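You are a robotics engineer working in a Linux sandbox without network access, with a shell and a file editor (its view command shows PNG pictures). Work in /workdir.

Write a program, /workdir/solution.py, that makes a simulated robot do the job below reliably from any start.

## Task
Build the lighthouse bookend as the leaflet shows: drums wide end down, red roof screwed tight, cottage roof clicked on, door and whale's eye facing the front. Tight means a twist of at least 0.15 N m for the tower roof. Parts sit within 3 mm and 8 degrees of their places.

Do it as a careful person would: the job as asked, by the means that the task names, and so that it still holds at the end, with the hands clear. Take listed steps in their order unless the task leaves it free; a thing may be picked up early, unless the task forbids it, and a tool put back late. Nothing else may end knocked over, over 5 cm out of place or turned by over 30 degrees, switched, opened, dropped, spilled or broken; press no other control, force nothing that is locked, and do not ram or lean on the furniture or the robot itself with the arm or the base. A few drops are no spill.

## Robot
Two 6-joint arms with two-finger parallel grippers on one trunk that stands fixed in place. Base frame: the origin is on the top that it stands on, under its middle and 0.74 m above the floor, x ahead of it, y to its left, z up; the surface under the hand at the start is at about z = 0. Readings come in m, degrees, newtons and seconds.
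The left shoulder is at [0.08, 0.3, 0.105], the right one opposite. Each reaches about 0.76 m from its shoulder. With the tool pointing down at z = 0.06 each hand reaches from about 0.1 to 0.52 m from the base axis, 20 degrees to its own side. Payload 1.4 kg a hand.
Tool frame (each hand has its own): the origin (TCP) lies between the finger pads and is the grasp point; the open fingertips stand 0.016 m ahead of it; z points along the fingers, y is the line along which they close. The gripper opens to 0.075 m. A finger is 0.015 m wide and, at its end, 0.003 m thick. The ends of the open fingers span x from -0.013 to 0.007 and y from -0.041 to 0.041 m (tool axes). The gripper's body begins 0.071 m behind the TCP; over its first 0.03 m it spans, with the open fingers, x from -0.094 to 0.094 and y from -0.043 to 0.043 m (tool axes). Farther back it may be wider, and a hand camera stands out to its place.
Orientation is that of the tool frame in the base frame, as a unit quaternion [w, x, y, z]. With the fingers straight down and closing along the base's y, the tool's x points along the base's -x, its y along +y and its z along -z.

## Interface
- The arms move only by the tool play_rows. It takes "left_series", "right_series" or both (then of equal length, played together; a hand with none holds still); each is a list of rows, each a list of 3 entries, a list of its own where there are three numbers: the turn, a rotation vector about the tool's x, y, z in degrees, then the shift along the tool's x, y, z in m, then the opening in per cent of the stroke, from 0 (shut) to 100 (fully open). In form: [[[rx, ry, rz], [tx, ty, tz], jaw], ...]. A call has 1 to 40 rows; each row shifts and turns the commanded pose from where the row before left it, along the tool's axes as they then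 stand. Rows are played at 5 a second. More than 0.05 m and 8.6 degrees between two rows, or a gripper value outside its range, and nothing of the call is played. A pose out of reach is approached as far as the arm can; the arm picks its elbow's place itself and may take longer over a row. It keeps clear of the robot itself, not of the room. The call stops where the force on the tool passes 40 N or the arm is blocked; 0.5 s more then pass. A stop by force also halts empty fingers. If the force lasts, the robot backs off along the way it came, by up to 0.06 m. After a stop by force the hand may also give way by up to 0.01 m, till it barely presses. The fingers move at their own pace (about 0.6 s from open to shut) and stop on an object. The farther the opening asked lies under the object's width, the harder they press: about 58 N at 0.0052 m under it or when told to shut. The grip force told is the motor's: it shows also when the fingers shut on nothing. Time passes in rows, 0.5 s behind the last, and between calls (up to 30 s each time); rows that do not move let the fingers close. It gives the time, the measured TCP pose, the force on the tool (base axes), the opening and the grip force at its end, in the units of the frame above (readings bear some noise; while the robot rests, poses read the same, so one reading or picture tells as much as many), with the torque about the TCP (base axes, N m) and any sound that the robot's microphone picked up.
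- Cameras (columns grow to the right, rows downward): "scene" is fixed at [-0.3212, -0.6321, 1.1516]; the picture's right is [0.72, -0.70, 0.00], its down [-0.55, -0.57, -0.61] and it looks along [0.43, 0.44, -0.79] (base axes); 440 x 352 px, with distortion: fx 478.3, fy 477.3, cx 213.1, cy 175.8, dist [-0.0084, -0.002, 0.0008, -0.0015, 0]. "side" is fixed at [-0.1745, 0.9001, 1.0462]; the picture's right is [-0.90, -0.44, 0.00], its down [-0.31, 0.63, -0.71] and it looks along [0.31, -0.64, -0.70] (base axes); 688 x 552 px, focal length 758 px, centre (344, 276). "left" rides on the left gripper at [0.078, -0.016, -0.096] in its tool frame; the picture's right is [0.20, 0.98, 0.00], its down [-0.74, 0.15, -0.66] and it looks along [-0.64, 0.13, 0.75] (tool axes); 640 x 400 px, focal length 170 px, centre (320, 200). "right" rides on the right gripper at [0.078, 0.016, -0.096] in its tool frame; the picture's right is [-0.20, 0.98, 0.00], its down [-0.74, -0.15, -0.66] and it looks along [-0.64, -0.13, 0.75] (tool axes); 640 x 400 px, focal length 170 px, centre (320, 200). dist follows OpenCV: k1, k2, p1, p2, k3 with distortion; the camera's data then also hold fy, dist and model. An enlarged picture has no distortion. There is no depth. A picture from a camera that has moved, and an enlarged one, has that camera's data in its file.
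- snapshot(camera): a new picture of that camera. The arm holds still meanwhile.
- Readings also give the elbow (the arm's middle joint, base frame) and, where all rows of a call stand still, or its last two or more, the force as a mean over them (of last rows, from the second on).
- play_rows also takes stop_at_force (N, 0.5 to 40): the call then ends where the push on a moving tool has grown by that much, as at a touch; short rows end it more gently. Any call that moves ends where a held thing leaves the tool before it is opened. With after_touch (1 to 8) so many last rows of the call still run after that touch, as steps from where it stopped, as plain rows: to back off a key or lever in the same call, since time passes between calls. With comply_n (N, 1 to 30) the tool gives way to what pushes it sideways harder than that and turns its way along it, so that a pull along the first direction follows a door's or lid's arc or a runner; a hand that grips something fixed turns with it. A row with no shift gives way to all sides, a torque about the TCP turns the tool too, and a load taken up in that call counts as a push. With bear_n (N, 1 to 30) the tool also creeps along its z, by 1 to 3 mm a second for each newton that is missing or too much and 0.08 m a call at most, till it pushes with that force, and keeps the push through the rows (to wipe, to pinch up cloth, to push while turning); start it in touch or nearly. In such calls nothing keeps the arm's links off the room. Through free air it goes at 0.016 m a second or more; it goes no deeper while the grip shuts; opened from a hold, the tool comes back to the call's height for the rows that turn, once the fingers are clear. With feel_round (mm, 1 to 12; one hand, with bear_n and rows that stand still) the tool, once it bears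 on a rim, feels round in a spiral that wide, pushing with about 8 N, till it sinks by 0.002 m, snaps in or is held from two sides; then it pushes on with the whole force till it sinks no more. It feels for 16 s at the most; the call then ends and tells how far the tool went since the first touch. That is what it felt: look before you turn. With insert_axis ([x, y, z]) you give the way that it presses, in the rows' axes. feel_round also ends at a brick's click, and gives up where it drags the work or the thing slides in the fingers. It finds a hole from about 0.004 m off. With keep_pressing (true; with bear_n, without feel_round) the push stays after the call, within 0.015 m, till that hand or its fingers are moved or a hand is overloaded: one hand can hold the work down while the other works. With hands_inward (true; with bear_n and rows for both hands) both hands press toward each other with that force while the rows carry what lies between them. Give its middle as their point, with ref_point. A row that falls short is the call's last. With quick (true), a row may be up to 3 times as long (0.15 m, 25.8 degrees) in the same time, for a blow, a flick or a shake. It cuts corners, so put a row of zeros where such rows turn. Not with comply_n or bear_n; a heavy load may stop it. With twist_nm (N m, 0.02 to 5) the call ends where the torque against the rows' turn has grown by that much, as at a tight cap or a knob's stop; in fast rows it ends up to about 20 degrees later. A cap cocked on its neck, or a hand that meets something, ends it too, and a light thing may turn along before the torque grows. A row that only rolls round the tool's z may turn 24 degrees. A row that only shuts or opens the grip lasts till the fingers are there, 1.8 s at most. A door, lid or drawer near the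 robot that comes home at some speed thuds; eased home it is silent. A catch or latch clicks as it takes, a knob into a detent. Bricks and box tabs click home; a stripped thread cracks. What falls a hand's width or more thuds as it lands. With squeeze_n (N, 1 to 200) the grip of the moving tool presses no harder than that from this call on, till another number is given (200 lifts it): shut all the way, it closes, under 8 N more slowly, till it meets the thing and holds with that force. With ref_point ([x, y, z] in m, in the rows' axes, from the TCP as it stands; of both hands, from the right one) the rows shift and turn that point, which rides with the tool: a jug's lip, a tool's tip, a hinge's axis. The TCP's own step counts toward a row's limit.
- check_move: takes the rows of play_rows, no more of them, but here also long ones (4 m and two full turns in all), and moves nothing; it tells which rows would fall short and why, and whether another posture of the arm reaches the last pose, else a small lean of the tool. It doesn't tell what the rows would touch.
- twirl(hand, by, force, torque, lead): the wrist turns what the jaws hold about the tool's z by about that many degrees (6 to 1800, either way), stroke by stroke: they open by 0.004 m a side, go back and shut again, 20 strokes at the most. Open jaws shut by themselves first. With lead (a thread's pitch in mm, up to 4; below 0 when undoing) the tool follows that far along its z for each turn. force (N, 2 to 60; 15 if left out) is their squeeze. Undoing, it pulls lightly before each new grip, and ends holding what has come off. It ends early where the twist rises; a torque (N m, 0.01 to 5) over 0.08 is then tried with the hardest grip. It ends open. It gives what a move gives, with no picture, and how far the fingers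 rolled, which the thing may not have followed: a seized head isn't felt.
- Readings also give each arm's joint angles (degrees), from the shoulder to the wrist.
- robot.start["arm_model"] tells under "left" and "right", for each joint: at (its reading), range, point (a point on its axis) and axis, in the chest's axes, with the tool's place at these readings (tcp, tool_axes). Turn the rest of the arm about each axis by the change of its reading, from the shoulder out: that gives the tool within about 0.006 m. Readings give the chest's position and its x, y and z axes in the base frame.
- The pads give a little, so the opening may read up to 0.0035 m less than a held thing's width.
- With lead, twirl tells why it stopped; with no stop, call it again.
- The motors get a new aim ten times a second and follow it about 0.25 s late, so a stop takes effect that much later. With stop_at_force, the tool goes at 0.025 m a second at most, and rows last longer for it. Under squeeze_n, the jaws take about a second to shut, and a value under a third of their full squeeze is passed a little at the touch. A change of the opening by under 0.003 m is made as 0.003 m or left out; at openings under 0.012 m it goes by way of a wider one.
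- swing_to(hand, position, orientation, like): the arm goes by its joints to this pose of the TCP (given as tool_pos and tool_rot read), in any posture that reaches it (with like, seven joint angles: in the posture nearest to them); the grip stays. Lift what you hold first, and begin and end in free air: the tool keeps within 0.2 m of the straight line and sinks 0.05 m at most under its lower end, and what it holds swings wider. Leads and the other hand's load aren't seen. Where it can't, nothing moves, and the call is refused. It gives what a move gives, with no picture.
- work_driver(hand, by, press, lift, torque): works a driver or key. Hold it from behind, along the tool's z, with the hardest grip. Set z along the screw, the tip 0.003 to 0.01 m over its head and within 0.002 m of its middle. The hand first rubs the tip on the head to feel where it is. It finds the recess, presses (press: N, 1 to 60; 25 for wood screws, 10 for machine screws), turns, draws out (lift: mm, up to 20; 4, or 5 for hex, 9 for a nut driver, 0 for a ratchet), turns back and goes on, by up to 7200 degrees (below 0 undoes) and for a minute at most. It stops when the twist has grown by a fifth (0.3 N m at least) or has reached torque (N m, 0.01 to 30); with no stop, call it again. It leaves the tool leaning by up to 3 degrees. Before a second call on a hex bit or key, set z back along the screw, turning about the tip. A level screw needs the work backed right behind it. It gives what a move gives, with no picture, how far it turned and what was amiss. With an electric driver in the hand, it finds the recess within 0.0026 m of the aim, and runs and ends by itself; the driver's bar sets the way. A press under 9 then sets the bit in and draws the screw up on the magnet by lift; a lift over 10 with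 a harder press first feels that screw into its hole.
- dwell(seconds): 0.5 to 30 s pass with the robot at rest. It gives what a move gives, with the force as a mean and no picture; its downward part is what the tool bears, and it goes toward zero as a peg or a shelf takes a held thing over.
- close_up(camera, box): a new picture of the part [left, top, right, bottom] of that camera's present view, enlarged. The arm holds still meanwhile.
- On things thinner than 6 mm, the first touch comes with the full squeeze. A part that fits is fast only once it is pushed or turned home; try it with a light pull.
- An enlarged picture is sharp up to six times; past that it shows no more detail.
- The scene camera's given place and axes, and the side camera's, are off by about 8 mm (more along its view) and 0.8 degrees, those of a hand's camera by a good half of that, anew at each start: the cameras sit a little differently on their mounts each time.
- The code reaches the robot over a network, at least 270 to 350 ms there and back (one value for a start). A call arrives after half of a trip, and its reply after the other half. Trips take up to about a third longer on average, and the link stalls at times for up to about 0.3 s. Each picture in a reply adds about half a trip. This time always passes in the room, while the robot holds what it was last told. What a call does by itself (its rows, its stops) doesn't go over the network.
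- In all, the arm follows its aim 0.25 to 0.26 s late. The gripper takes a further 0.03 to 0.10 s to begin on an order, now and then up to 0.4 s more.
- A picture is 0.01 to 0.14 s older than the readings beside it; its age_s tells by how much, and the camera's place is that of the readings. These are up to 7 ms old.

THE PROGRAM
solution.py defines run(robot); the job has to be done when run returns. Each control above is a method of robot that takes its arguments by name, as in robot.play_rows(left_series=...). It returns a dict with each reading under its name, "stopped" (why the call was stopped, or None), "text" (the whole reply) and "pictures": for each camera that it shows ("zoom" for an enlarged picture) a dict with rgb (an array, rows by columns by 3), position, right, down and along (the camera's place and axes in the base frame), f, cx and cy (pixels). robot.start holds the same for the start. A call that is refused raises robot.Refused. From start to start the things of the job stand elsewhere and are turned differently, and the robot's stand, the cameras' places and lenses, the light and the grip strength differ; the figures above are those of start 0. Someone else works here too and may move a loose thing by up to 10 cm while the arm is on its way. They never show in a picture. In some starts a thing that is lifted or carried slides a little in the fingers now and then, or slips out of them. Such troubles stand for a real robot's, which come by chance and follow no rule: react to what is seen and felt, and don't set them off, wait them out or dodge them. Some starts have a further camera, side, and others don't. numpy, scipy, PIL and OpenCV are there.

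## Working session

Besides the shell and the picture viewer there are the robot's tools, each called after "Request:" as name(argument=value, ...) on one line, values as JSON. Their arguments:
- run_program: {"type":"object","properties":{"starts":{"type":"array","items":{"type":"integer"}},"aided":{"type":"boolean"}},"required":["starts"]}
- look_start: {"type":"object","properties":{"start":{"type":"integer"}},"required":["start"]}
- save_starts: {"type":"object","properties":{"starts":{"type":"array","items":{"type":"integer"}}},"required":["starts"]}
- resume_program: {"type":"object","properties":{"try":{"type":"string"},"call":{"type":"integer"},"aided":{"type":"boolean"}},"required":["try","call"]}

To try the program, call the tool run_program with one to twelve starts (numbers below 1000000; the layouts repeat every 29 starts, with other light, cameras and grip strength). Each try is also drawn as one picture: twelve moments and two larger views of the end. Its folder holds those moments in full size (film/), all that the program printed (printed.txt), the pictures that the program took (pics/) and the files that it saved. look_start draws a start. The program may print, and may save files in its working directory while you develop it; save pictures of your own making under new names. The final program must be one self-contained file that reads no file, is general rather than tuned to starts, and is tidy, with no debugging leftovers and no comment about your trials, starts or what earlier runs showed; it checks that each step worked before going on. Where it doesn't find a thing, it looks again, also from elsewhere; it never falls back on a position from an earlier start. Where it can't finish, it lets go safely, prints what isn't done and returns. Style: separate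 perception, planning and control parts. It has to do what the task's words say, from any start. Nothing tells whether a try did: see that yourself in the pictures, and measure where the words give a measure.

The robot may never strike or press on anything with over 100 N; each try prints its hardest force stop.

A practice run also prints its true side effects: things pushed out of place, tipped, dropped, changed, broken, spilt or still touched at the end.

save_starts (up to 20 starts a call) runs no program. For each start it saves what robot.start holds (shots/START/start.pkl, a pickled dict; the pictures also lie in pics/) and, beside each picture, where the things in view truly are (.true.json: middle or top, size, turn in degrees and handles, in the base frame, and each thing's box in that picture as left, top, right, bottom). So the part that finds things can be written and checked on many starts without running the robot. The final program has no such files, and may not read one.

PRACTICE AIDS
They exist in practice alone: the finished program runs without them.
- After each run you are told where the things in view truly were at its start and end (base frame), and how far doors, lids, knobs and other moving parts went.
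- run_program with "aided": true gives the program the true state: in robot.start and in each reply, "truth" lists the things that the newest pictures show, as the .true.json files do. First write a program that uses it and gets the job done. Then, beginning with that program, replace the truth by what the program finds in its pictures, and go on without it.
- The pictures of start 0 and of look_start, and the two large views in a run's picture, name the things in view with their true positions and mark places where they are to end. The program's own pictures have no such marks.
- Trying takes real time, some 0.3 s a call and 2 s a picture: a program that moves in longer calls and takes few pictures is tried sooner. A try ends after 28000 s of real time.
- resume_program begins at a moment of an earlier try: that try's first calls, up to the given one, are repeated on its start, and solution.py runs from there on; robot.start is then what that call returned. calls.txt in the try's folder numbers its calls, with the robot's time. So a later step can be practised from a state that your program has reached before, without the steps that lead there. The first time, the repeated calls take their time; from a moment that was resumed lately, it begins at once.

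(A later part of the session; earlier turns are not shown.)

```bash
cd /workdir && cat src/scene.py
```

```text
from calib import *
from log import *  # DEV
from scipy.ndimage import binary_fill_holes, binary_opening, distance_transform_edt

CELL = 0.005
GROUND = np.stack(np.meshgrid(np.arange(-0.02, 0.7, CELL), np.arange(-0.66, 0.86, CELL), indexing='ij'), -1)


def spread(*sigmas):
    return np.diag(np.square(sigmas))


def at_height(xy, z):
    return np.concatenate([xy, np.broadcast_to(z, xy.shape[:-1])[..., None]], -1)


def best_fit(fits):
    return max(fits, key=lambda fit: fit.quality, default=Fit(np.eye(4)))


def merit_of(fit):
    """How much a sighting is worth: near ones count for more, and ones that tell which way round the part is."""
    return fit.quality - 0.6 * np.linalg.norm(fit.T[:3, 3]) - 0.3 * (not fit.sure)


def polish(fit_from, starts, shift, turn, enough=0.85):
    """The best fit from these starts and, failing a good one, from poses round the best."""
    best = Fit(starts[0]) if starts else Fit(np.eye(4))
    for T in starts:
        if best.quality < enough:
            best = best_fit([best, fit_from(T)])
    centre = best.T
    for k, angle in enumerate(np.array([0, 4, 2, 6, 1, 5, 3, 7]) * np.pi / 4):
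        if shift and 0.25 < best.quality < enough:
            moved = centre @ upright(shift * np.cos(angle), shift * np.sin(angle), 0, turn * (k % 3 - 1))
            best = best_fit([best, fit_from(moved)])
    return best


def door_side(T, picture, others):
    """The cottage's pose or that pose turned half round, whichever has the door where the picture shows it.

    Gives None where the picture shows neither long wall well enough to tell."""
    facing = T if inv(T)[1, 3] < 0 else T @ pose(rot_z(np.pi))
    marks = apply(facing, [(x, -0.016, z) for x in (-0.013, -0.002, 0.002, 0.013) for z in (0.013, 0.017)])
    uv = picture.project(marks)
    shown = picture.inside(uv) & (cast_all(others, unit(marks))[0] > np.linalg.norm(marks, axis=1))
    if shown.sum() < 4 or unit(marks.mean(0)) @ facing[:3, 1] < 0.17:
        return None
    white = picture.likeness(uv[shown], MAT['white']).mean()
    return facing if white < 0.3 else facing @ pose(rot_z(np.pi)) if white > 0.6 else None


class View:
    """What one hand's camera shows while the arm rests: the whole picture, and close-ups on demand."""

    def __init__(self, robot, hand, gap, scene):
        self.robot, self.hand, self.scene = robot, hand, scene
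        self.fingers = finger_shape(round(gap / MM))
        data = robot.snapshot(camera=hand)['pictures'][hand]
        if hand not in scene.tints:
            scene.tints[hand] = table_tint(data['rgb'][:240, :, :3].astype(np.float32))
        self.wide = self.picture(data)
        axes = Rotation.from_matrix(np.array([data['right'], data['down'], data['along']]).T).as_matrix()
        self.q = ik(hand, pose(axes, data['position']) @ inv(camera_mount(hand)))
        record(self, gap)  # DEV

    def picture(self, data):
        return Picture(data['rgb'][..., :3], data['f'], [data['cx'] - 0.5, data['cy'] - 0.5], self.scene.tints[self.hand])

    @property
    def camera(self):
        return self.scene.calibration.camera(self.hand, self.q)

    @property
    def tool(self):
        """The tool's pose in the camera."""
        return inv(self.scene.calibration.mount(self.hand))

    def shows(self, T, point, border=6):
        seen = apply(T, point)
        return bool(seen[2] > 0.03 and self.wide.inside(self.wide.project(seen), border))

    def zoom(self, seen, margin):
        """A close-up of these points (in the camera's axes) with a margin in metres round them."""
        uv = np.clip(self.wide.project(seen), 0, self.wide.size)
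        span = np.ptp(uv, axis=0) + 2 * margin * self.wide.f / max(np.median(seen[:, 2]), 0.05)
        size = np.rint(self.wide.size * np.clip((span / self.wide.size).max(), 1 / 6, 1))
        self.last = self.wide  # DEV
        if size[0] > 0.75 * self.wide.size[0]:
            return self.wide
        corner = np.clip(np.rint((uv.min(0) + uv.max(0) - size) / 2), 0, self.wide.size - size)
        box = [int(v) for v in (*corner, *(corner + size))]
        picture = self.picture(self.robot.close_up(camera=self.hand, box=box)['pictures']['zoom'])
        self.last = picture  # DEV
        return picture

    def own(self, but=()):
        """The fingers and what they hold, posed in the camera."""
        part, grasp = self.scene.held.get(self.hand, (None, None))
        return [(self.fingers, self.tool)] + ([(part.shape, self.tool @ grasp)] if part and part not in but else [])

    def others(self, but=(), near=None):
        """The fingers and the known things, posed in the camera; with `near`, only parts that lie close to that place."""
        back, things = inv(self.camera), self.own(but)
        for part, T in self.scene.poses.items():
            if part not in but and (near is None or part is BASE or np.linalg.norm(T[:2, 3] - near[:2]) < 0.1):
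                things.append((part.shape, back @ T))
        return things


class Ground:
    """Which cells of the table top were seen bare, and which showed something that is no part of the kit."""

    def __init__(self):
        self.votes = np.zeros((3, *GROUND.shape[:2]))

    def see(self, view):
        seen = apply(inv(view.camera), at_height(GROUND, 0.004))
        uv, far = view.wide.project(seen), np.linalg.norm(seen, axis=2)
        shown = view.wide.open_at(uv, view.wide.cover(view.others(), grow=3)) & (seen[..., 2] > 0.03)
        table, tray = (view.wide.likeness(uv[shown], MAT[name]) for name in ('table', 'tray'))
        self.votes[:, shown] += np.array([table, tray, 1 - np.maximum(table, tray)]) * (0.2 / far[shown]) ** 5

    def share(self, *kinds):
        return self.votes[list(kinds)].sum(0) / (self.votes.sum(0) + 1e-4)

    def heights(self):
        """A guess at the height of the other things: narrow ones are rims, wide ones rise like the leaflet."""
        taken = self.share(2) > 0.55
        depth = CELL * distance_transform_edt(binary_fill_holes(binary_opening(taken, iterations=4)) | taken)
        return np.where(taken | (depth > 0), np.clip(2.0 * (depth - 0.012) * (GROUND[..., 0] > 0.12), 0.012, 0.27), 0.0)

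    def room(self):
        """For each cell, how far the bare, level ground reaches round it, and its height."""
        table, tray = (CELL * distance_transform_edt(self.share(kind) > 0.5) for kind in (0, 1))
        return np.maximum(table, tray), np.where(tray > table, TRAY_FLOOR, 0.0)


class Scene:
    """What is known of the table top, and the ways of finding it out."""

    def __init__(self):
        self.calibration = Calibration()
        self.ground = Ground()
        self.tints = {}
        self.poses = {}
        self.merit = {}
        self.sightings = {}
        self.unsure = set()
        self.calibrated = set()
        self.held = {}
        self.seated = []

    def set_base(self, T):
        self.poses[BASE] = T
        for part in self.seated:
            self.poses[part] = T @ part.seat

    def calibrate_fingers(self, view):
        """Finds where the camera sits on the hand from the fingers in its picture."""
        picture = view.zoom(apply(view.tool, [[0.006, -0.05, 0.016], [0.006, 0.05, 0.016], [0.006, 0, -0.035]]), 0.012)
        ahead = np.array([0, 0, 1.0])
        poses = [pose(None, ahead * d) @ view.tool for d in (-0.01, -0.005, 0, 0.005, 0.01)]
        fit = best_fit(fit_shape(view.fingers, view.tool, spread(*[0.004] * 3, *[0.006] * 3), [picture], 0.005, start=T)
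                       for T in search(view.fingers, poses, picture, 0.016, ahead)[:3])
        return fit.found > 0.6 and self.calibration.see_fingers(view.hand, fit)

    def candidates(self, part, view, cover):
        """Places on the table at which the picture has the part's colour with bare ground round it, best first."""
        picture, back, level = view.wide, inv(view.camera), 0.003 + (DECK if part is BASE else part.height / 2)
        places = at_height(GROUND[::1 + (part is BASE), ::1 + (part is BASE)].reshape(-1, 2), level)
        seen = apply(back, places)
        uv = picture.project(seen)
        keep = picture.open_at(uv, cover) & (seen[:, 2] > 0.03) & (np.linalg.norm(seen, axis=1) < 0.75)
        places = places[keep][picture.likeness(uv[keep], *part.colours) > 0.5]
        away = places - view.camera[:3, 3]
        circle = at_height(np.array([(np.cos(a), np.sin(a)) for a in np.arange(12) * np.pi / 6]), 0.0)
        inner, outer = {BASE: (0.035, 0.14), WHALE: (0.01, 0.05)}.get(part, (0.5 * part.radius, 1.3 * part.radius + 0.003))
        lean = at_height(away[:, :2] / -away[:, 2:] * min(part.height, 0.03) / 2, 0.0)
        stretch = (at_height(unit(away[:, :2]), 0.0) @ circle.T)[..., None] * lean[:, None]
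        shares = []
        for ring, materials in ((places[:, None] + inner * circle, part.colours),
                                (places[:, None] + outer * circle + stretch, [MAT['table'], MAT['tray']])):
            uv = picture.project(apply(back, ring))
            shares.append(np.where(picture.open_at(uv, cover), picture.likeness(uv, *materials), 0.45).mean(1))
        score, found = shares[0] ** 2 * (0.2 + 0.8 * shares[1]), []
        while len(found) < 3 and len(score) and score.max() > 0.3:
            found.append(places[score.argmax()])
            score[np.linalg.norm(places - found[-1], axis=1) < 1.2 * part.radius] = 0
        return found

    def fit_base(self, view, poses, reach, detail):
        """The best fit of the base, with what is built on it, within `reach` of these poses (in the camera)."""
        shape, rodless = built_shape(tuple(self.seated)), built_shape(tuple(self.seated), rod=False)
        others, doubt = view.others(but=[BASE, *self.seated]), self.calibration.doubt(view.hand, view.q)
        if reach > 0.02:
            poses = search(shape, poses, view.wide, reach, inv(view.camera)[:3, 2], view.own())[:3]
        pictures = [view.zoom(apply(T, BASE.shape.points), 0.02) for T in poses[:1]]

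        def fit_from(T):
            carry = adjoint(inv(T))
            covariance = carry @ doubt @ carry.T + spread(0, 0, 6 * reach, reach, reach, 0)
            rough = fit_shape(rodless, T, covariance, pictures, min(reach, 0.016), others, finish=0.003).T
            return fit_shape(shape, T, covariance, pictures + detail, 0.003, others, start=rough)

        return polish(fit_from, poses, 0.009, 0.0, 0.78)

    def find_base(self, view, detail=()):
        """Looks for the base near its last place and, failing that, all over the picture. `detail` are close-ups."""
        back, calibration = inv(view.camera), self.calibration
        fit = Fit(np.eye(4))
        if BASE in self.poses:
            for reach in (0.008, 0.04):
                if fit.quality < 0.7:
                    fit = best_fit([fit, self.fit_base(view, [back @ self.poses[BASE]], reach, list(detail))])
        if fit.quality < 0.7:
            for place in self.candidates(BASE, view, view.wide.cover(view.own()))[:2]:
                poses = [back @ upright(*place[:2], 0, yaw) for yaw in np.arange(30) * np.pi / 15]
                fit = best_fit([fit, self.fit_base(view, poses, 0.07, [])])
        world = view.camera @ fit.T
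        view.basefit = fit  # DEV
        if fit.quality < 0.62 or fit.count < 80 or world[2, 2] < 0.98 or abs(world[2, 3]) > 0.06:
            return None
        if BASE not in self.poses or not calibration.see_base(view.hand, view.q, fit):
            if fit.quality < 0.72:
                return None
            log('  base put anew', BASE in self.poses and mm(inv(self.poses[BASE]) @ world))  # DEV
            calibration.put_base(world)
            calibration.see_base(view.hand, view.q, fit)
        self.calibrated.add(view.hand)
        self.set_base(calibration.base())
        for part in self.sightings:
            self.poses[part] = self.place_of(part)
        return fit

    def fit_part(self, part, view, place, reach, yaws=None):
        """Fits a part that stands upright within `reach` of a place."""
        back, others = inv(view.camera), view.others(but=[part], near=place)
        if yaws is None or not part.turns:
            yaws = np.arange(24 // part.turns if part.turns else 1) * np.pi / 12
        poses = [back @ upright(*place, a) for a in yaws]
        picture = view.zoom(apply(poses[0], part.shape.points), reach + 0.005 * bool(part.turns))
        covariance = spread(0.03, 0.03, 0.3 if part.turns else 0.001, 0.02, 0.02, 0.015)

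        def fit_from(T):
            fit = fit_shape(part.shape, T, covariance, [picture], 0.005, others)
            world = view.camera @ fit.T
            standing = abs(world[2, 3] - place[2]) < 0.007 + 0.04 * view.camera[2, 3] and world[2, 2] > 0.98
            return fit if standing else Fit(T)

        shapes = [part.shape, WHALE_IN_STAND] if part is WHALE else [part.shape]
        starts = [T for shape in shapes for T in search(shape, poses, picture, reach, back[:3, 2], others)[:3]]
        near = np.linalg.norm(poses[0][:3, 3]) < 0.25
        fit = polish(fit_from, starts, 0.005 * near, 0.12 * bool(part.turns))
        if part is COTTAGE and fit.quality:
            turned = door_side(fit.T, picture, others)
            fit = fit_shape(part.shape, fit.T if turned is None else turned, covariance, [picture], 0.001, others)
            fit.sure = turned is not None
        keep('look ' + part.name, picture, [(part.shape, fit.T), (view.fingers, view.tool)]) if near else 0  # DEV
        return fit

    def note(self, part, view, fit):
        """Takes a sighting as the part's place, in the old one's stead."""
        T, world = fit.T, view.camera @ fit.T
        if part in self.poses and (part.turns == 2 or not fit.sure):
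            change = inv(self.poses[part]) @ world
            T = T @ pose(rot_z(np.pi)) if change[0, 0] < 0 else T
            fit.sure |= part not in self.unsure and np.linalg.norm(change[:2, 3]) < 0.03 and abs(change[0, 0]) > 0.95
        self.unsure = self.unsure - {part} if fit.sure else self.unsure | {part}
        self.sightings[part], self.merit[part] = (view.hand, view.q, T), merit_of(fit)
        self.poses[part] = self.place_of(part)

    def offer(self, part, view, fit):
        """Notes a sighting unless a better one is known for that part or for that spot."""
        place = (view.camera @ fit.T)[:2, 3]
        rivals = [other for other in self.sightings if other is not part and np.linalg.norm(self.poses[other][:2, 3] - place) < 0.02]
        if fit.quality >= 0.5 and all(self.merit.get(other, -1) < merit_of(fit) for other in [part, *rivals]):
            for other in rivals:
                self.forget(other)
            self.note(part, view, fit)

    def place_of(self, part):
        """Where a sighting puts the part. From afar its size tells the distance less well than the table's plane."""
        hand, q, T = self.sightings[part]
        camera = self.calibration.camera(hand, q)
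        eye, middle = camera[:3, 3], apply(camera @ T, part.middle)
        if np.linalg.norm(T[:3, 3]) > 0.25:
            middle = eye + (middle - eye) * (eye[2] - 0.004 - part.middle[2]) / (eye[2] - middle[2])
        return upright(*(middle - part.middle), yaw_of(camera @ T) if part.turns else 0.0)

    def forget(self, part):
        for record in (self.poses, self.merit, self.sightings):
            record.pop(part, None)

    def find_again(self, part, view, reach):
        """Looks closely for a part where it was last seen. Tells whether it is there."""
        P = self.poses[part]
        fit = self.fit_part(part, view, P[:3, 3], reach, yaw_of(P) + np.array([0, -0.25, 0.25]))
        if fit.quality < 0.75 and part.turns:
            fit = best_fit([fit, self.fit_part(part, view, P[:3, 3], reach)])
        log('  look', part.name, fit.quality, fit.sure, mm(inv(P) @ view.camera @ fit.T), tru(part.name))  # DEV
        if fit.quality > 0.6:
            self.note(part, view, fit)
        return fit.quality > 0.6

    def fit_near(self, part, view, T):
        """Fits a part that lies about at T in the camera, in any way. Gives the fit and the close-up."""
        picture, others = view.zoom(apply(T, part.shape.points), 0.014), view.others(but=[part])
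        covariance = spread(0.08, 0.08, 0.08 if part.turns else 0.001, 0.005, 0.005, 0.005)

        def fit_from(start):
            return fit_shape(part.shape, T, covariance, [picture], 0.004, others, start=start)

        fit = fit_from(T)
        if fit.quality < 0.75:
            poses = [T @ pose(None, part.middle) @ pose(rot(T[:3, :3].T @ view.tool[:3, 1] * angle)) @ pose(None, -part.middle)
                     for angle in (0, -0.2, 0.2, -0.4, 0.4)]
            fit = polish(fit_from, [fit.T, *search(part.shape, poses, picture, 0.012, unit(T[:3, 3]), others)[:3]], 0.003, 0.0, 0.75)
        keep('near ' + part.name, picture, [(part.shape, fit.T), (view.fingers, view.tool)])  # DEV
        log('  near', part.name, fit.quality, fit.colour, mm(inv(T) @ fit.T))  # DEV
        return fit, picture

    def see_held(self, view):
        """Measures how the part lies in the fingers. Gives the close-up, or None where it doesn't show the part."""
        part, grasp = self.held[view.hand]
        fit, picture = self.fit_near(part, view, view.tool @ grasp)
        if fit.quality < 0.5:
            return None
        self.held[view.hand] = (part, inv(view.tool) @ fit.T)
        return picture

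    def find_parts(self, view, parts):
        """Looks for these parts all over the picture."""
        cover = view.wide.cover(view.others(but=PARTS))
        for part in parts:
            for place in self.candidates(part, view, cover):
                far = np.linalg.norm(place - view.camera[:3, 3])
                taken = [other for other, T in self.poses.items()
                         if np.linalg.norm(T[:2, 3] - place[:2]) < 0.02 and self.merit.get(other, 0) > 0.45]
                if not taken and self.merit.get(part, -1) < min(0.45, 0.75 - 0.6 * far):
                    reach = 0.03 if part is WHALE else 0.015
                    self.offer(part, view, self.fit_part(part, view, np.array([*place[:2], 0.004]), reach))
```

```bash
cd /workdir && cat src/plan.py
```

```text
from scene import *
from collections import namedtuple
from itertools import product
from operator import itemgetter
from scipy.spatial import cKDTree

STEPS = 24
STEP = 2 * np.pi / STEPS
LEANS = np.radians(np.arange(-35, 41, 5))
PAD = np.array([0, 0, 0.010])
TRAVEL = np.radians([0, -25, 10, 84, 0, 0])
PARKED = {'left': TRAVEL + [1.05, 0, 0, 0, 0, 0], 'right': TRAVEL - [1.05, 0, 0, 0, 0, 0]}
OPEN, LIFT, HOVER = 0.075, 0.05, 0.025

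Grasp = namedtuple('Grasp', 'hand lean step')
Leg = namedtuple('Leg', 'cost grasp goal')


def raised(T, height):
    return pose(T[:3, :3], T[:3, 3] + height * UP)


def grip_pose(part, lean, step):
    """The tool's pose in the part's frame, with the pads on the part's axis."""
    R = tool_rot(step * STEP, lean)
    drop = -((finger_shape(0).points - PAD) @ R[2]).min()
    return pose(R, (part.tips + drop) * UP - R @ PAD)


def opening(part, step):
    return min(OPEN, part.width(step * STEP) + 0.018)


def threading_height(part):
    """How far above its seat a part is clear of what it is to go on or in."""
    if part in (*RINGS, TOWER_ROOF):
        return ROD_TOP - part.seat[2, 3]
    return {WHALE: 0.012, COTTAGE: 0.011, COTTAGE_ROOF: 0.0065}[part]


def release_height(part, T):
    """How far above its seat a part is let go, which the tool at T would seat: the rod must stay short of the palm."""
    return max(0.0, ROD_TOP - T[2, 3] - 0.054 / max(-T[2, 2], 0.5)) if part in RINGS else 0.0


class Body:
    """Convex solids, for distances to points."""

    def __init__(self, solids):
        self.planes = np.vstack([solid.planes for solid in solids]).astype(np.float32)
        self.firsts = np.cumsum([0] + [len(solid.planes) for solid in solids[:-1]])
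        self.points = np.vstack([solid.points for solid in solids])
        self.low, self.high = self.points.min(0) - 0.04, self.points.max(0) + 0.04

    def distance(self, T, points):
        """The least distance of the points from the body at pose T, up to 0.04 m."""
        local = (points - T[:3, 3]) @ T[:3, :3]
        local = local[((local > self.low) & (local < self.high)).all(1)].astype(np.float32)
        if not len(local):
            return 0.04
        heights = self.planes[:, :3] @ local.T + self.planes[:, 3:]
        return min(0.04, min(part.max(0).min() for part in np.split(heights, self.firsts[1:])))


@lru_cache(maxsize=None)
def hand_body(hand, gap_mm):
    y = -0.018 if hand == 'left' else 0.018
    stalk = [(x + dx, b + dy, z + dz) for x, b, z in ((-0.017, 0, -0.124), (0.085, y, -0.105))
             for dx, dy, dz in ((0, 0.005, 0.005), (0, -0.005, 0.005), (0, 0.005, -0.005), (0, -0.005, -0.005))]
    return Body([*finger_shape(gap_mm).solids, box((-0.096, 0.007), (-0.043, 0.043), (-0.095, -0.064), 'black'),
                 lathe([(0.032, -0.23), (0.032, -0.09)], 'black', (-0.044, 0), 8), Solid(stalk, 'black'),
                 box((0.072, 0.098), (y - 0.014, y + 0.014), (-0.119, -0.091), 'black')])


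@lru_cache(maxsize=None)
def part_body(part):
    return Body([Solid(part.shape.points, 'plain', edges=False) if part.turns
                 else lathe([(part.radius, 0), (part.radius, part.height)], 'plain', sides=12)])


@lru_cache(maxsize=None)
def skin(part):
    """Points all over a part's surface, about 5 mm apart."""
    points = []
    for solid in part.shape.solids:
        low, high = solid.points.min(0), solid.points.max(0)
        if (high - low).min() > 0.001:
            grid = np.meshgrid(*[np.linspace(a, b, int((b - a) / 0.006) + 2) for a, b in zip(low, high)])
            grid = np.stack(grid, -1).reshape(-1, 3)
            heights = grid @ solid.planes[:, :3].T + solid.planes[:, 3]
            height, face = heights.max(1), heights.argmax(1)
            points.append((grid - height[:, None] * solid.planes[face, :3])[np.abs(height) < 0.003])
    return np.vstack(points)


def segment_distance(points, a, b):
    run = np.subtract(b, a)
    offset = points - a
    return np.linalg.norm(offset - np.clip(offset @ run / (run @ run), 0, 1)[:, None] * run, axis=1).min()


class Space:
    """What a hand has to keep clear of: the known things but the given ones, the ground and the robot itself."""

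    def __init__(self, scene, but=()):
        self.calibration = scene.calibration
        heights = scene.ground.heights()
        cells = at_height(GROUND, heights)
        self.rims = cells[(heights > 0) & (heights < 0.015)]
        self.things = np.vstack([cells[::2, ::2][heights[::2, ::2] >= 0.015],
                                 *[apply(T, skin(part)) for part, T in scene.poses.items() if part not in but]])

    def around(self, place, radius=0.26):
        near = copy(self)
        near.things, near.rims = (points[np.linalg.norm(points[:, :2] - place[:2], axis=1) < radius]
                                  for points in (self.things, self.rims))
        return near

    def strain(self, hand, q):
        """A cost for joints near their limits and for a hand near the robot itself; inf where the arm can't go."""
        slack = -1.0 if q is None else margin(q - self.calibration.offsets(hand))
        if slack < 0.04 or q[2] < -1.15:
            return np.inf
        (shoulder, elbow, _, _), T = chain(hand, q)
        points = apply(T, hand_body(hand, 66).points)
        own = min(*[segment_distance(points, root * [1, 1, 0], root + 0.02 * UP) - 0.083 for root in ROOT.values()],
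                  segment_distance(points, shoulder, elbow) - 0.07, segment_distance(points, [0, 0, 0], UP) - 0.078)
        if own < 0:
            return np.inf
        return max(0, 1 - slack / 0.2) ** 2 + max(0, 1 - own / 0.02) ** 2 + max(0, -0.75 - q[2]) * 2

    def clearance(self, hand, T, gap, held=None):
        clear = hand_body(hand, round(gap / MM)).distance(T, self.things)
        return min(clear, part_body(held[0]).distance(T @ held[1], self.things)) if held else clear

    def cost(self, hand, T, gap, rise):
        """A cost for working with the hand at this pose and up to `rise` above it."""
        cost = 0.0
        for height in (rise, 0.0):
            cost = max(cost, self.strain(hand, ik(hand, raised(T, height))))
            if cost == np.inf:
                return cost
        body = hand_body(hand, round(gap / MM))
        clear = min(self.clearance(hand, raised(T, height), gap) for height in (0.0, rise / 2, rise))
        behind = apply(T, body.points[body.points[:, 2] < -0.03])[:, 2].min() - 0.008
        if min(clear, behind) < 0.002:
            return np.inf
        rims = max(0.0, body.distance(T, self.rims))
        return cost + 3 * max(0, 1 - min(clear, behind) / 0.018) ** 2 + 2 * max(0, 1 - rims / 0.01) ** 2


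def posture_cost(hand, T):
    """Prefers a slight lean, with the hand in line with its arm."""
    turn = np.arctan2(*(T[:2, 3] - ROOT[hand][:2])[::-1]) - yaw_of(T) + np.pi
    return 0.6 * (-T[2, 0] - 0.2) ** 2 + 0.08 * (1 - np.cos(turn))


class Planner:
    """Chooses how each part is taken, carried and set down."""

    def __init__(self, scene):
        self.scene = scene
        self.failed = []

    def space_at(self, part, P, on_base):
        """The things round a part at pose P. On the rod, the rod and the tower belong to the work."""
        if not on_base or part.turns:
            return Space(self.scene, but=[part]).around(P[:3, 3])
        space = Space(self.scene, but=[part, BASE, *RINGS]).around(P[:3, 3])
        space.things = np.vstack([space.things, apply(self.scene.poses[BASE], skin(BASE)[skin(BASE)[:, 0] < -0.09])])
        return space

    def cost(self, space, hand, part, T, gap, on_base):
        """The cost of taking or setting down a part with the tool at T."""
        low = release_height(part, T) if on_base else 0.0
        top = threading_height(part) + HOVER if on_base else LIFT
        return (space.cost(hand, raised(T, low), gap - 0.008 * on_base, top - low) + posture_cost(hand, T)
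                + sum(2.0 for who, F in self.failed if who == hand and pose_gap(F, T) < 0.03))

    def costs(self, part, P, on_base, any_way=False):
        """For a part at pose P, the cost of each hand, lean and heading."""
        table, space = np.full((len(HANDS), len(LEANS), STEPS), np.inf), self.space_at(part, P, on_base)
        for h, l, step in np.ndindex(table.shape):
            if HANDS[h] in self.scene.calibrated and (any_way or part.width(step * STEP)):
                gap = opening(part, 0 if any_way else step)
                table[h, l, step] = self.cost(space, HANDS[h], part, P @ grip_pose(part, LEANS[l], step), gap, on_base)
        return table

    def best_turn(self, hand, P, gap, on_base, any_way=False):
        """The cheapest way round to set the held part down at P: its cost and the part's pose."""
        part, grasp = self.scene.held[hand]
        space = self.space_at(part, P, on_base)
        goals = [P @ pose(rot_z(step * STEP)) for step in (range(STEPS) if any_way else part.symmetry(STEPS))]
        return min(((self.cost(space, hand, part, goal @ inv(grasp), gap, on_base), goal) for goal in goals), key=itemgetter(0))

    def spots(self, part):
        """Free places, well apart and within reach, where a part may be set down on its way."""
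        room, level = self.scene.ground.room()
        taken = np.vstack([apply(T, skin(other))[::7, :2] for other, T in self.scene.poses.items() if other is not part])
        room = np.minimum(room, cKDTree(taken).query(GROUND)[0])
        reach = np.array([np.linalg.norm(GROUND - ROOT[hand][:2], axis=2) for hand in HANDS])
        found = []
        for badness in (np.abs(reach - 0.33).max(0), np.abs(reach[0] - 0.33), np.abs(reach[1] - 0.33)):
            score = np.where((room > part.radius + 0.012) & (GROUND[..., 0] > 0.13), np.minimum(room, 0.07) - 0.25 * badness, -1)
            for _ in range(3):
                for spot in found:
                    score[np.linalg.norm(GROUND - spot[:2], axis=2) < 0.07] = -1
                cell = np.unravel_index(score.argmax(), score.shape)
                if score[cell] > -1:
                    found.append(np.array([*GROUND[cell], level[cell]]))
        return found

    def seat(self, part):
        return self.scene.poses[BASE] @ part.seat

    def next_leg(self, part):
        """The best way to take the part now, and where to: its seat, or a spot from which the seat can be reached."""
        P, seat = self.scene.poses[part], self.seat(part)
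        take, put = self.costs(part, P, False), self.costs(part, seat, True)
        best = best_leg(take, put, seat, part.symmetry(STEPS))
        if best.cost > 2.0:
            ways = np.array([0.0 if part.width(step * STEP) else np.inf for step in range(STEPS)])
            for spot in self.spots(part):
                stop = self.costs(part, pose(None, spot), False, any_way=True)
                for turn in range(STEPS if part.turns else 1):
                    there = np.roll(stop, -turn, 2) + ways
                    first = best_leg(take, there, upright(*spot, turn * STEP), part.symmetry(STEPS))
                    cost = first.cost + best_leg(there, put, seat, part.symmetry(STEPS)).cost + 1.2
                    if cost < best.cost:
                        best = first._replace(cost=cost)
        return best if best.cost < np.inf else None

    def overlook(self, hand, q):
        """A posture on the way to q in which the hand is still higher than all on the table."""
        for share in np.linspace(0, 1, 11):
            if apply(fk(hand, drawn(q, share)), hand_body(hand, 66).points)[:, 2].min() > ROD_TOP + 0.04:
                break
        return drawn(q, share)

    def vantages(self, place):
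        """Hands and postures that show a place from near by and from several sides, the easiest first."""
        space, found = Space(self.scene), []
        for hand, step in product(self.scene.calibrated, range(0, STEPS, 3)):
            poses = [pose(tool_rot(step * STEP, lean), place + rot_z(step * STEP) @ [0.02, 0, height])
                     for lean in (0.0, 0.25, 0.5) for height in (0.1, 0.19)]
            found.append(min(((space.cost(hand, T, OPEN, 0.01) + posture_cost(hand, T) + T[2, 3], hand, ik(hand, T))
                              for T in poses), key=itemgetter(0)))
        return [(hand, q) for cost, hand, q in sorted(found, key=itemgetter(0)) if cost < 1.0]

    def stroke(self, P):
        """The best hand and lean for screwing the roof at P, with the widest sweep of headings that it can make."""
        table = self.costs(TOWER_ROOF, P, True)
        options = []
        for h, l, first in np.ndindex(table.shape):
            for count in range(2, 11):
                worst = table[h, l, np.arange(first, first + count + 1) % STEPS].max()
                options.append((worst + 6 / count, Grasp(HANDS[h], LEANS[l], first + count), count * STEP))
        return min(options, key=itemgetter(0))

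    def route(self, hand, start, goal, gap, but=()):
        """Joint waypoints from one posture to another, drawn up towards the travel posture as far as things require."""
        space, held = Space(self.scene, but), self.scene.held.get(hand)

        def room(q):
            (_, _, forearm, wrist), T = chain(hand, q)
            arm = min(0.04, segment_distance(space.things, forearm, wrist) - 0.04)
            return min(space.clearance(hand, T, gap, held), arm, T[2, 3] - 0.02) - 0.02 * (space.strain(hand, q) == np.inf)

        def lifted(q, height):
            higher = ik(hand, raised(fk(hand, q), height))
            return q if margin(higher) < 0.1 else higher

        def exits(q):
            return [[q], *[[q, lifted(q, 0.04), drawn(lifted(q, 0.04), share)] for share in (0.0, 0.5, 1.0)]]

        ends, best = (room(start), room(goal)), (np.inf, None)
        routes = [out + back[::-1] for out in exits(start) for back in exits(goal)]
        for route in sorted(routes, key=route_length):
            cost, along, total = route_length(route), 0.0, route_length(route)
            for a, b in zip(route, route[1:]):
                length = route_length([a, b])
                for share in np.linspace(0, 1, int(length / 0.02) + 2)[1:]:
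                    here = along + share * length
                    needed = min(0.03, ends[0] + 0.15 * here, ends[1] + 0.15 * (total - here)) - 0.002
                    cost += 300 * max(0.0, needed - room(a + share * (b - a))) if cost < best[0] else 0.0
                along += length
            if cost < best[0]:
                best = (cost, route)
        return best[1]


def survey_postures(hand, turns):
    """Travel postures for these azimuths and rolls of the left arm (degrees), mirrored for the right one."""
    return [TRAVEL + np.radians([azimuth, 0, 0, 0, 0, roll]) * (1 if hand == 'left' else -1) for azimuth, roll in turns]


def drawn(q, share):
    """A posture drawn up by this share towards the travel posture."""
    return q + share * (TRAVEL - q) * [0, 1, 1, 1, 1, 0]


def pose_gap(A, B):
    return float(np.linalg.norm(twist(inv(A) @ B) * [0.1, 0.1, 0.1, 1, 1, 1]))


def route_length(route):
    return float(np.linalg.norm(np.diff(route, axis=0) * [0.35, 0.35, 0.3, 0.2, 0.2, 0.1], axis=1).sum())


def best_leg(take, put, goal, shifts):
    """The cheapest pair of taking and putting with one hand and lean; `shifts` are the part's equivalent turns."""
    total = np.array([take + np.roll(put, -shift, 2) for shift in shifts])
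    s, h, l, step = np.unravel_index(total.argmin(), total.shape)
    return Leg(total.min(), Grasp(HANDS[h], LEANS[l], int(step)), goal @ pose(rot_z(shifts[s] * STEP)))
```

```bash
cd /workdir && cat src/vis.py src/calib.py
```

```text
from shapes import *
from scipy.ndimage import gaussian_filter1d

# Each material's shade in light and in shadow, and its spread: log red/green and log blue/green against the table's,
# and log brightness.
SHADES = {
    'table': [(0.0, 0.0, 5.35), (0.03, -0.10, 4.3), (0.03, 0.045, 0.25)],
    'tray': [(-0.2, 0.105, 5.25), (-0.19, 0.06, 4.2), (0.035, 0.04, 0.25)],
    'wood': [(0.115, -0.03, 5.35), (0.2, -0.38, 4.15), (0.035, 0.08, 0.25)],
    'sea': [(-0.42, 0.45, 5.15), (-0.5, 0.38, 4.1), (0.09, 0.055, 0.3)],
    'red': [(0.7, 0.12, 4.8), (1.1, -0.2, 3.9), (0.22, 0.22, 0.4)],
    'white': [(-0.05, 0.24, 5.6), (-0.03, 0.15, 4.75), (0.03, 0.045, 0.18)],
    'grey': [(-0.09, 0.31, 5.0), (-0.05, 0.17, 4.05), (0.035, 0.045, 0.2)],
    'black': [(-0.05, 0.33, 3.9), (0.03, -0.3, 3.4), (0.08, 0.11, 0.32)],
    'yellow': [(0.14, -0.7, 4.9), (0.17, -1.7, 4.2), (0.07, 0.2, 0.35)],
    'teal': [(-0.55, 0.27, 5.1), (-1.6, 0.26, 4.2), (0.15, 0.055, 0.45)],
    'navy': [(-0.4, 0.62, 4.3), (-1.2, 0.88, 4.2), (0.15, 0.11, 0.4)],
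    'green': [(-0.7, -0.3, 4.4), (-1.2, -0.65, 4.1), (0.25, 0.2, 0.4)]}
SHADE_LOW, SHADE_STEP, SHADE_BINS = np.array([-1.8, -1.9, 3.0]), np.array([0.02, 0.02, 0.1]), np.array([165, 150, 28])


def shade(rgb):
    x = np.log(rgb + 15)
    return np.stack([x[..., 0] - x[..., 1], x[..., 2] - x[..., 1], x.mean(-1)], -1)


@lru_cache(maxsize=None)
def likeness_table():
    """How like each material each shade is, from 0 to 255."""
    grid = (np.indices(SHADE_BINS).reshape(3, -1).T * SHADE_STEP + SHADE_LOW).astype(np.float32)
    distance = np.zeros((len(MATERIALS), len(grid)), np.float32)
    for name, (light, shadow, spread) in SHADES.items():
        offset, run = (grid - light) / spread, np.subtract(shadow, light) / spread
        distance[MAT[name]] = np.square(offset - np.clip(offset @ run / (run @ run), 0, 1)[:, None] * run).sum(1)
    nearest = np.minimum(distance[1:-1].min(0), 5)
    return (255 * np.exp(-np.maximum(distance - nearest, 0) / 6)).astype(np.uint8)


def table_tint(rgb):
    """The table's hue in this camera: the one that, with a tray's beside it, covers most of the picture."""
    hue = shade(cv2.blur(rgb, (3, 3)))[::2, ::2, :2].reshape(-1, 2)
    counts = np.histogram2d(*hue.T, bins=100, range=[(-0.505, 0.495), (-0.805, 0.195)])[0]
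    counts = np.sqrt(cv2.GaussianBlur(counts, (0, 0), 1.2))
    score = (counts * (0.2 * counts.max() + np.roll(counts, (20, -10), (0, 1))))[42:73, 32:72]
    i, j = np.unravel_index(score.argmax(), score.shape)
    return np.array([-0.08 + 0.01 * i, -0.48 + 0.01 * j, 0.0])


class Picture:
    def __init__(self, rgb, f, centre, tint):
        self.rgb, self.f, self.c, self.tint = np.ascontiguousarray(rgb, np.float32), f, np.asarray(centre, float), tint
        self.size = np.array(rgb.shape[1::-1])

    def project(self, X):
        return X[..., :2] / np.maximum(X[..., 2:], 1e-4) * self.f + self.c

    def rays(self, uv):
        return unit(np.concatenate([(uv - self.c) / self.f, np.ones(uv.shape[:-1] + (1,))], -1))

    def inside(self, uv, border=0):
        return ((uv >= border) & (uv <= self.size - 1 - border)).all(-1)

    def sample(self, uv):
        flat = np.clip(uv, -1e4, 1e4).astype(np.float32).reshape(-1, 1, 2)
        out = [cv2.remap(self.rgb, part[..., 0], part[..., 1], cv2.INTER_LINEAR, borderMode=cv2.BORDER_REPLICATE)
               for part in np.split(flat, np.arange(30000, len(flat), 30000)) if len(part)]
        return (np.concatenate(out) if out else np.zeros(0)).reshape(uv.shape[:-1] + (3,))

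    def shades(self, rgb):
        bins = np.clip(np.rint((shade(rgb) - self.tint - SHADE_LOW) / SHADE_STEP), 0, SHADE_BINS - 1).astype(int)
        return np.ravel_multi_index(np.moveaxis(bins, -1, 0), SHADE_BINS)

    def likeness(self, uv, *materials):
        """How like any one of the materials the picture is at these places, from 0 to 1."""
        shades = self.shades((self.sample(uv - 0.5) + self.sample(uv + 0.5)) / 2)
        return np.max([likeness_table()[m, shades] for m in materials], 0) / 255

    def piece(self, corner, size, scale):
        """A part of the picture at a smaller scale."""
        smooth = cv2.GaussianBlur(self.rgb, (0, 0), 0.45 / scale)
        warp = np.array([[scale, 0, -corner[0] * scale], [0, scale, -corner[1] * scale]])
        rgb = cv2.warpAffine(smooth, warp, tuple(np.ceil(size * scale).astype(int).tolist()), borderMode=cv2.BORDER_REPLICATE)
        return Picture(rgb, self.f * scale, (self.c - corner) * scale, self.tint)

    def cover(self, things, grow=1):
        """Where these shapes, posed in the camera, lie in the picture."""
        mask = np.zeros(self.rgb.shape[:2], np.uint8)
        for shape, T in things:
            for solid in shape.solids:
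                seen = apply(T, solid.points)
                if seen[:, 2].max() > 0.01:
                    seen[:, 2] = np.maximum(seen[:, 2], 0.01)
                    cv2.fillConvexPoly(mask, cv2.convexHull(np.rint(self.project(seen)).astype(np.int32)), 1)
        return cv2.dilate(mask, np.ones((2 * grow + 1, 2 * grow + 1))) > 0

    def open_at(self, uv, cover):
        at = np.clip(np.rint(uv), 0, self.size - 1).astype(int)
        return self.inside(uv) & ~cover[at[..., 1], at[..., 0]]


def across(normal):
    return normal @ np.array([[0.0, 1], [-1, 0]])


def outline(shape, T, picture, others=(), count=400, spacing=3.0):
    """Points on the shape's visible edges: place, pixel, normal in the picture and the materials on both sides."""
    E, eye = shape.edges, inv(T)[:3, 3]
    view = unit(eye - E[:, :3])
    first, second = (view * E[:, 6:9]).sum(1), (view * E[:, 9:12]).sum(1)
    shown = np.where(E[:, 12] > 0, np.maximum(first, second) > 0.02, (first > 0) != (second > 0))
    E, owner = E[shown], shape.owner[shown]
    cuts = np.ceil(np.linalg.norm(E[:, 3:6] - E[:, :3], axis=1) / 0.004).astype(int)
    edge = np.repeat(np.arange(len(E)), cuts)
    step = (E[edge, 3:6] - E[edge, :3]) / cuts[edge, None]
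    start = E[edge, :3] + step * (np.arange(len(edge)) - np.repeat(np.cumsum(cuts) - cuts, cuts))[:, None]
    a, b = apply(T, start), apply(T, start + step)
    ua, ub = picture.project(a), picture.project(b)
    length = np.linalg.norm(ub - ua, axis=1) * (a[:, 2] > 0.01) * (b[:, 2] > 0.01) * picture.inside((ua + ub) / 2, 3)
    run = np.cumsum(length)
    total = run[-1] if len(run) else 0.0
    at = np.arange(0.5, total, max(spacing, total / count))
    k = np.searchsorted(run, at)
    X = start[k] + step[k] * (1 - (run[k] - at) / length[k])[:, None]
    seen = apply(T, X)
    uv, far = picture.project(seen), np.linalg.norm(seen, axis=1)
    normal = across(unit(ub[k] - ua[k]))
    keep = picture.inside(uv, 3) & (shape.cast(T, unit(seen), owner[edge[k]])[0] > far - 0.0004)
    sides, faces, depths = [], [], []
    for sign in (-1, 1):
        rays = picture.rays(uv + sign * 2.0 * normal)
        depth, material, face = shape.cast(T, rays)
        if others:
            behind, stuff = cast_all(others, rays)
            material = np.where(behind < depth, stuff, material)
            keep &= cast_all(others, picture.rays(uv + sign * 4.0 * normal))[0] > far - 0.002
        sides.append(material)
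        faces.append(face)
        depths.append(np.minimum(depth, 9.0))
    same = (sides[0] == sides[1]) & ((faces[0] * faces[1]).sum(1) > 0.9) & (np.abs(depths[0] - depths[1]) < 0.004)
    keep &= ~same & (np.minimum(*depths) < 9.0)
    return X[keep], uv[keep], normal[keep], np.stack(sides, 1)[keep]


def interior(shape, T, picture, others=(), count=18):
    """A grid of pixels on the shape's visible, painted faces, and the material at each."""
    corners = np.clip(picture.project(apply(T, shape.points)), 0, picture.size - 1)
    uv = np.stack(np.meshgrid(*np.linspace(corners.min(0), corners.max(0), count).T), -1).reshape(-1, 2)
    depth, material, _ = shape.cast(T, picture.rays(uv))
    keep = (depth < cast_all(others, picture.rays(uv))[0]) & (material != MAT['plain'])
    return uv[keep], material[keep]


def colour_agreement(shape, T, picture, others=()):
    uv, material = interior(shape, T, picture, others)
    return float(np.mean(likeness_table()[material, picture.shades(picture.sample(uv))]) / 255) if len(uv) else 0.0


def edge_mark(slope, brightness):
    contrast = slope / (brightness + 25)
    return contrast ** 2 / (contrast ** 2 + 0.03 ** 2)


def find_edges(picture, uv, normal, sides, reach):
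    """Offset of the likeliest edge along each normal, how well it is marked, and that with its colours weighed in."""
    step, reach = max(0.5, np.median(reach) / 24), reach[:, None]
    n = int(np.ceil(reach.max() / step)) + int(np.ceil(3.0 / step)) + 2
    t = np.arange(-n, n + 1) * step
    line = uv[:, None] + t[None, :, None] * normal[:, None]
    colour = sum(picture.sample(line + k * across(normal)[:, None]) for k in (-1.2, 0, 1.2)) / 3
    slope = np.linalg.norm(gaussian_filter1d(colour, max(0.9 / step, 0.8), axis=1, order=1), axis=2) / step
    smooth = gaussian_filter1d(colour, 1.0 / step, axis=1)
    peak = (slope >= np.roll(slope, 1, 1)) & (slope > np.roll(slope, -1, 1)) & (np.abs(t) <= reach) & picture.inside(line, 1)
    mark = edge_mark(slope, smooth.max(2)) * peak
    weight, shades, gap = mark.copy(), picture.shades(smooth), max(1, int(round(2.5 / step)))
    for own, other, shift in ((sides[:, :1], sides[:, 1:], gap), (sides[:, 1:], sides[:, :1], -gap)):
        beside = np.roll(shades, shift, 1)
        weight *= np.where(own == MAT['any'], 1 - 0.6 / 255 * likeness_table()[other, beside] * (other != MAT['plain']),
                           0.15 + 0.85 / 255 * likeness_table()[own, beside])
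    best = (weight * np.exp(-(t / reach) ** 2)).argmax(1).clip(1, 2 * n - 1)
    row = np.arange(len(uv))
    before, here, after = (slope[row, best + k] for k in (-1, 0, 1))
    shift = 0.5 * (before - after) / np.minimum(before - 2 * here + after, -1e-6)
    return t[best] + shift.clip(-0.5, 0.5) * step, mark[row, best], weight[row, best]


class Fit:
    """A shape's pose in the camera, what the edges tell of it, and how well edges and colours agree (0 to 1)."""

    def __init__(self, T, information=np.zeros((6, 6)), found=0.0, colour=0.0, count=0):
        self.T, self.information, self.found, self.colour, self.count = T, information, found, colour, count
        self.sure = True
        self.quality = found * min(1.0, colour / 0.7) * min(1.0, count / 40)


def fit_shape(shape, T0, covariance, pictures, reach, others=(), start=None, finish=0.0):
    """Moves the shape from T0 (known with this covariance) onto the edges within `reach` metres of it."""
    prior, T, fine = np.linalg.inv(covariance), T0 if start is None else start, 0
    while fine < 2 and reach >= finish:
        marks = []
        for picture in pictures:
            X, uv, normal, sides = outline(shape, T, picture, others, count=300)
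            if len(X) > 5:
                depth = apply(T, X)[:, 2]
                pixels = np.clip(reach * picture.f / np.maximum(depth, 0.4 * np.median(depth)), 2.5, 70)
                offset, mark, weight = find_edges(picture, uv, normal, sides, pixels)
                marks.append((picture, X, normal, uv + offset[:, None] * normal, mark, weight, pixels))
        if not marks:
            return Fit(T)
        for shrink in (1.0, 0.6, 0.4, 0.25, 0.2, 0.2):
            information, pull, hits = np.zeros((6, 6)), np.zeros(6), []
            for picture, X, normal, goal, mark, weight, pixels in marks:
                seen = apply(T, X)
                miss = ((goal - picture.project(seen)) * normal).sum(1)
                gain = normal * picture.f / seen[:, 2:]
                gain = np.column_stack([gain, -(gain * seen[:, :2]).sum(1) / seen[:, 2]]) @ T[:3, :3]
                J = np.hstack([np.cross(X, gain), gain])
                grain = np.maximum(1.0, 0.0002 * picture.f / seen[:, 2])
                scale = np.maximum(0.6 * grain, pixels * shrink * 0.5)
                w = weight / (1 + (miss / scale) ** 2) ** 2 / (np.maximum(grain, scale) ** 2 * max(1.0, len(X) / 100))
                information += J.T @ (J * w[:, None])
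                pull += J.T @ (w * miss)
                hits.append((np.abs(miss) < 1.2 * grain) & (mark > 0.25))
            T = nudge(T, np.linalg.solve(information + prior, pull - prior @ twist(inv(T0) @ T)))
        fine += max(np.median(m[-1]) for m in marks) <= 2.5
        reach *= 0.5
    hits = np.concatenate(hits)
    return Fit(T, information, float(hits.mean()), colour_agreement(shape, T, marks[0][0], others), len(hits))


def slide(T, point, picture, shift, normal):
    """The pose moved square to `normal` so that its `point` shifts by so many pixels."""
    seen = apply(T, point)
    ray = picture.rays(picture.project(seen) + shift)
    return pose(T[:3, :3], T[:3, 3] + ray * np.clip((seen @ normal) / (ray @ normal), 0.02, 1.5) - seen)


def search(shape, poses, picture, reach, normal, others=()):
    """Slides each pose by up to `reach` metres to where edges and colours match best. Gives them best first."""
    middle = (shape.points.min(0) + shape.points.max(0)) / 2
    seen = np.vstack([apply(T, shape.points) for T in poses])
    corners = np.clip(picture.project(seen), -0.3 * picture.size, 1.3 * picture.size)
    pixels = reach * picture.f / max(np.median(seen[:, 2]), 0.05)
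    scale = min(1.0, 70 / max(np.ptp(corners, axis=0).max(), pixels, 1.0))
    n = int(np.ceil(pixels * scale))
    corner = corners.min(0) - (n + 6) / scale
    small = picture.piece(corner, np.ptp(corners, axis=0) + 2 * (n + 6) / scale, scale)
    grid = np.stack(np.meshgrid(*map(np.arange, small.size)), -1)
    hidden = small.cover(others) | ~picture.inside(grid / scale + corner)
    shades = small.shades(small.rgb)
    paints = sorted({solid.material for solid in shape.solids} - {MAT['plain']})
    colours = {m: np.where(hidden, 0.4, likeness_table()[m, shades] / 255) for m in paints}
    own = np.max(list(colours.values()), 0)
    gx, gy = (cv2.Sobel(small.rgb, cv2.CV_32F, *d) / 8 for d in ((1, 0), (0, 1)))
    edges = [np.where(hidden, 0.3, edge_mark(np.linalg.norm(gx * np.cos(a) + gy * np.sin(a), axis=2) / 2, small.rgb.max(2)))
             for a in np.arange(8) * np.pi / 8]

    def mean(maps, uv):
        at = np.clip(np.rint(uv), n, small.size - n - 1).astype(int)
        return sum(m[v - n:v + n + 1, u - n:u + n + 1] for m, (u, v) in zip(maps, at)) / max(len(at), 1)

    results, offsets = [], np.arange(-n, n + 1)
    for T in poses:
        _, uv, facing, sides = outline(shape, T, small, count=90, spacing=1.5)
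        inner, material = interior(shape, T, small, count=12)
        if len(uv) < 8 or len(inner) < 4:
            continue
        outer = np.vstack([(uv + sign * 3 * facing)[sides[:, k] == MAT['any']] for k, sign in enumerate((-1, 1))])
        bins = np.rint(np.arctan2(facing[:, 1], facing[:, 0]) / np.pi * 8).astype(int) % 8
        score = (mean([colours[m] for m in material], inner) + mean([edges[b] for b in bins], uv)
                 - 0.4 * mean([own] * len(outer), outer) - 0.03 * (offsets[:, None] ** 2 + offsets ** 2) / n ** 2)
        v, u = np.unravel_index(score.argmax(), score.shape)
        results.append((score[v, u], slide(T, middle, small, np.array([u - n, v - n]), normal)))
    return [T for _, T in sorted(results, key=lambda result: -result[0])]
from vis import *

HANDS = ('left', 'right')


def adjoint(T):
    """Carries a small motion (turn, shift) from the frame T into the frame that T is given in."""
    R, p = T[:3, :3], T[:3, 3]
    return np.block([[R, np.zeros((3, 3))], [np.cross(p, R.T).T, R]])


def upright(x, y, z, yaw):
    return pose(rot_z(yaw), [x, y, z])


def yaw_of(T):
    return float(np.arctan2(T[1, 0], T[0, 0]))


class Calibration:
    """A Kalman filter over each arm's joint offsets and camera mount, and the place of the base."""

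    OWN = {'left': slice(0, 12), 'right': slice(12, 24)}
    SLACK = np.diag(np.square([0.006] * 3 + [0.0025] * 3))

    def __init__(self):
        self.state = np.zeros(27)
        self.covariance = np.diag(np.square(np.tile([0.025, 0.02, 0.025, 0.04, 0.035, 0.04] + [0.006] * 3 + [0.005] * 3, 2)
                                            .tolist() + [1.0] * 3))

    def offsets(self, hand):
        return self.state[self.OWN[hand]][:6]

    def mount(self, hand, state=None):
        return nudge(camera_mount(hand), (self.state if state is None else state)[self.OWN[hand]][6:])

    def camera(self, hand, q, state=None):
        state = self.state if state is None else state
        return fk(hand, q + state[self.OWN[hand]][:6]) @ self.mount(hand, state)

    def base(self, state=None):
        x, y, yaw = (self.state if state is None else state)[24:]
        return upright(x, y, 0.0, yaw)

    def put_base(self, T, spread=0.1):
        self.state[24:] = T[0, 3], T[1, 3], yaw_of(T)
        self.covariance[24:], self.covariance[:, 24:] = 0.0, 0.0
        self.loosen_base(spread)

    def loosen_base(self, spread):
        self.covariance[24:, 24:] += np.diag(np.square([spread, spread, 8 * spread]))

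    def slope(self, predict, state):
        here = inv(predict(state))
        return np.array([twist(here @ predict(state + 1e-5 * e)) / 1e-5 for e in np.eye(27)]).T

    def doubt(self, hand, q):
        """Covariance of the camera's pose, in its own axes."""
        H = self.slope(lambda state: self.camera(hand, q, state), self.state)
        return H @ self.covariance @ H.T + self.SLACK

    def absorb(self, predict, fit, slack):
        """Takes in one fitted pose, unless it is at odds with the rest. Tells whether it did."""
        carry = adjoint(inv(fit.T))
        noise = np.linalg.inv(fit.information / 4 + np.eye(6)) + carry @ slack @ carry.T
        state = self.state
        for _ in range(3):
            H = self.slope(predict, state)
            surprise = twist(inv(predict(state)) @ fit.T) + H @ (state - self.state)
            weight = np.linalg.inv(H @ self.covariance @ H.T + noise)
            gain = self.covariance @ H.T @ weight
            state = self.state + gain @ surprise
        if surprise @ weight @ surprise > 40:
            return False
        self.state, self.covariance = state, self.covariance - gain @ H @ self.covariance
        self.covariance = (self.covariance + self.covariance.T) / 2
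        return True

    def see_base(self, hand, q, fit):
        return self.absorb(lambda state: inv(self.camera(hand, q, state)) @ self.base(state), fit, self.SLACK)

    def see_fingers(self, hand, fit):
        return self.absorb(lambda state: inv(self.mount(hand, state)), fit, np.diag(np.square([0.002] * 3 + [0.0007] * 3)))
```

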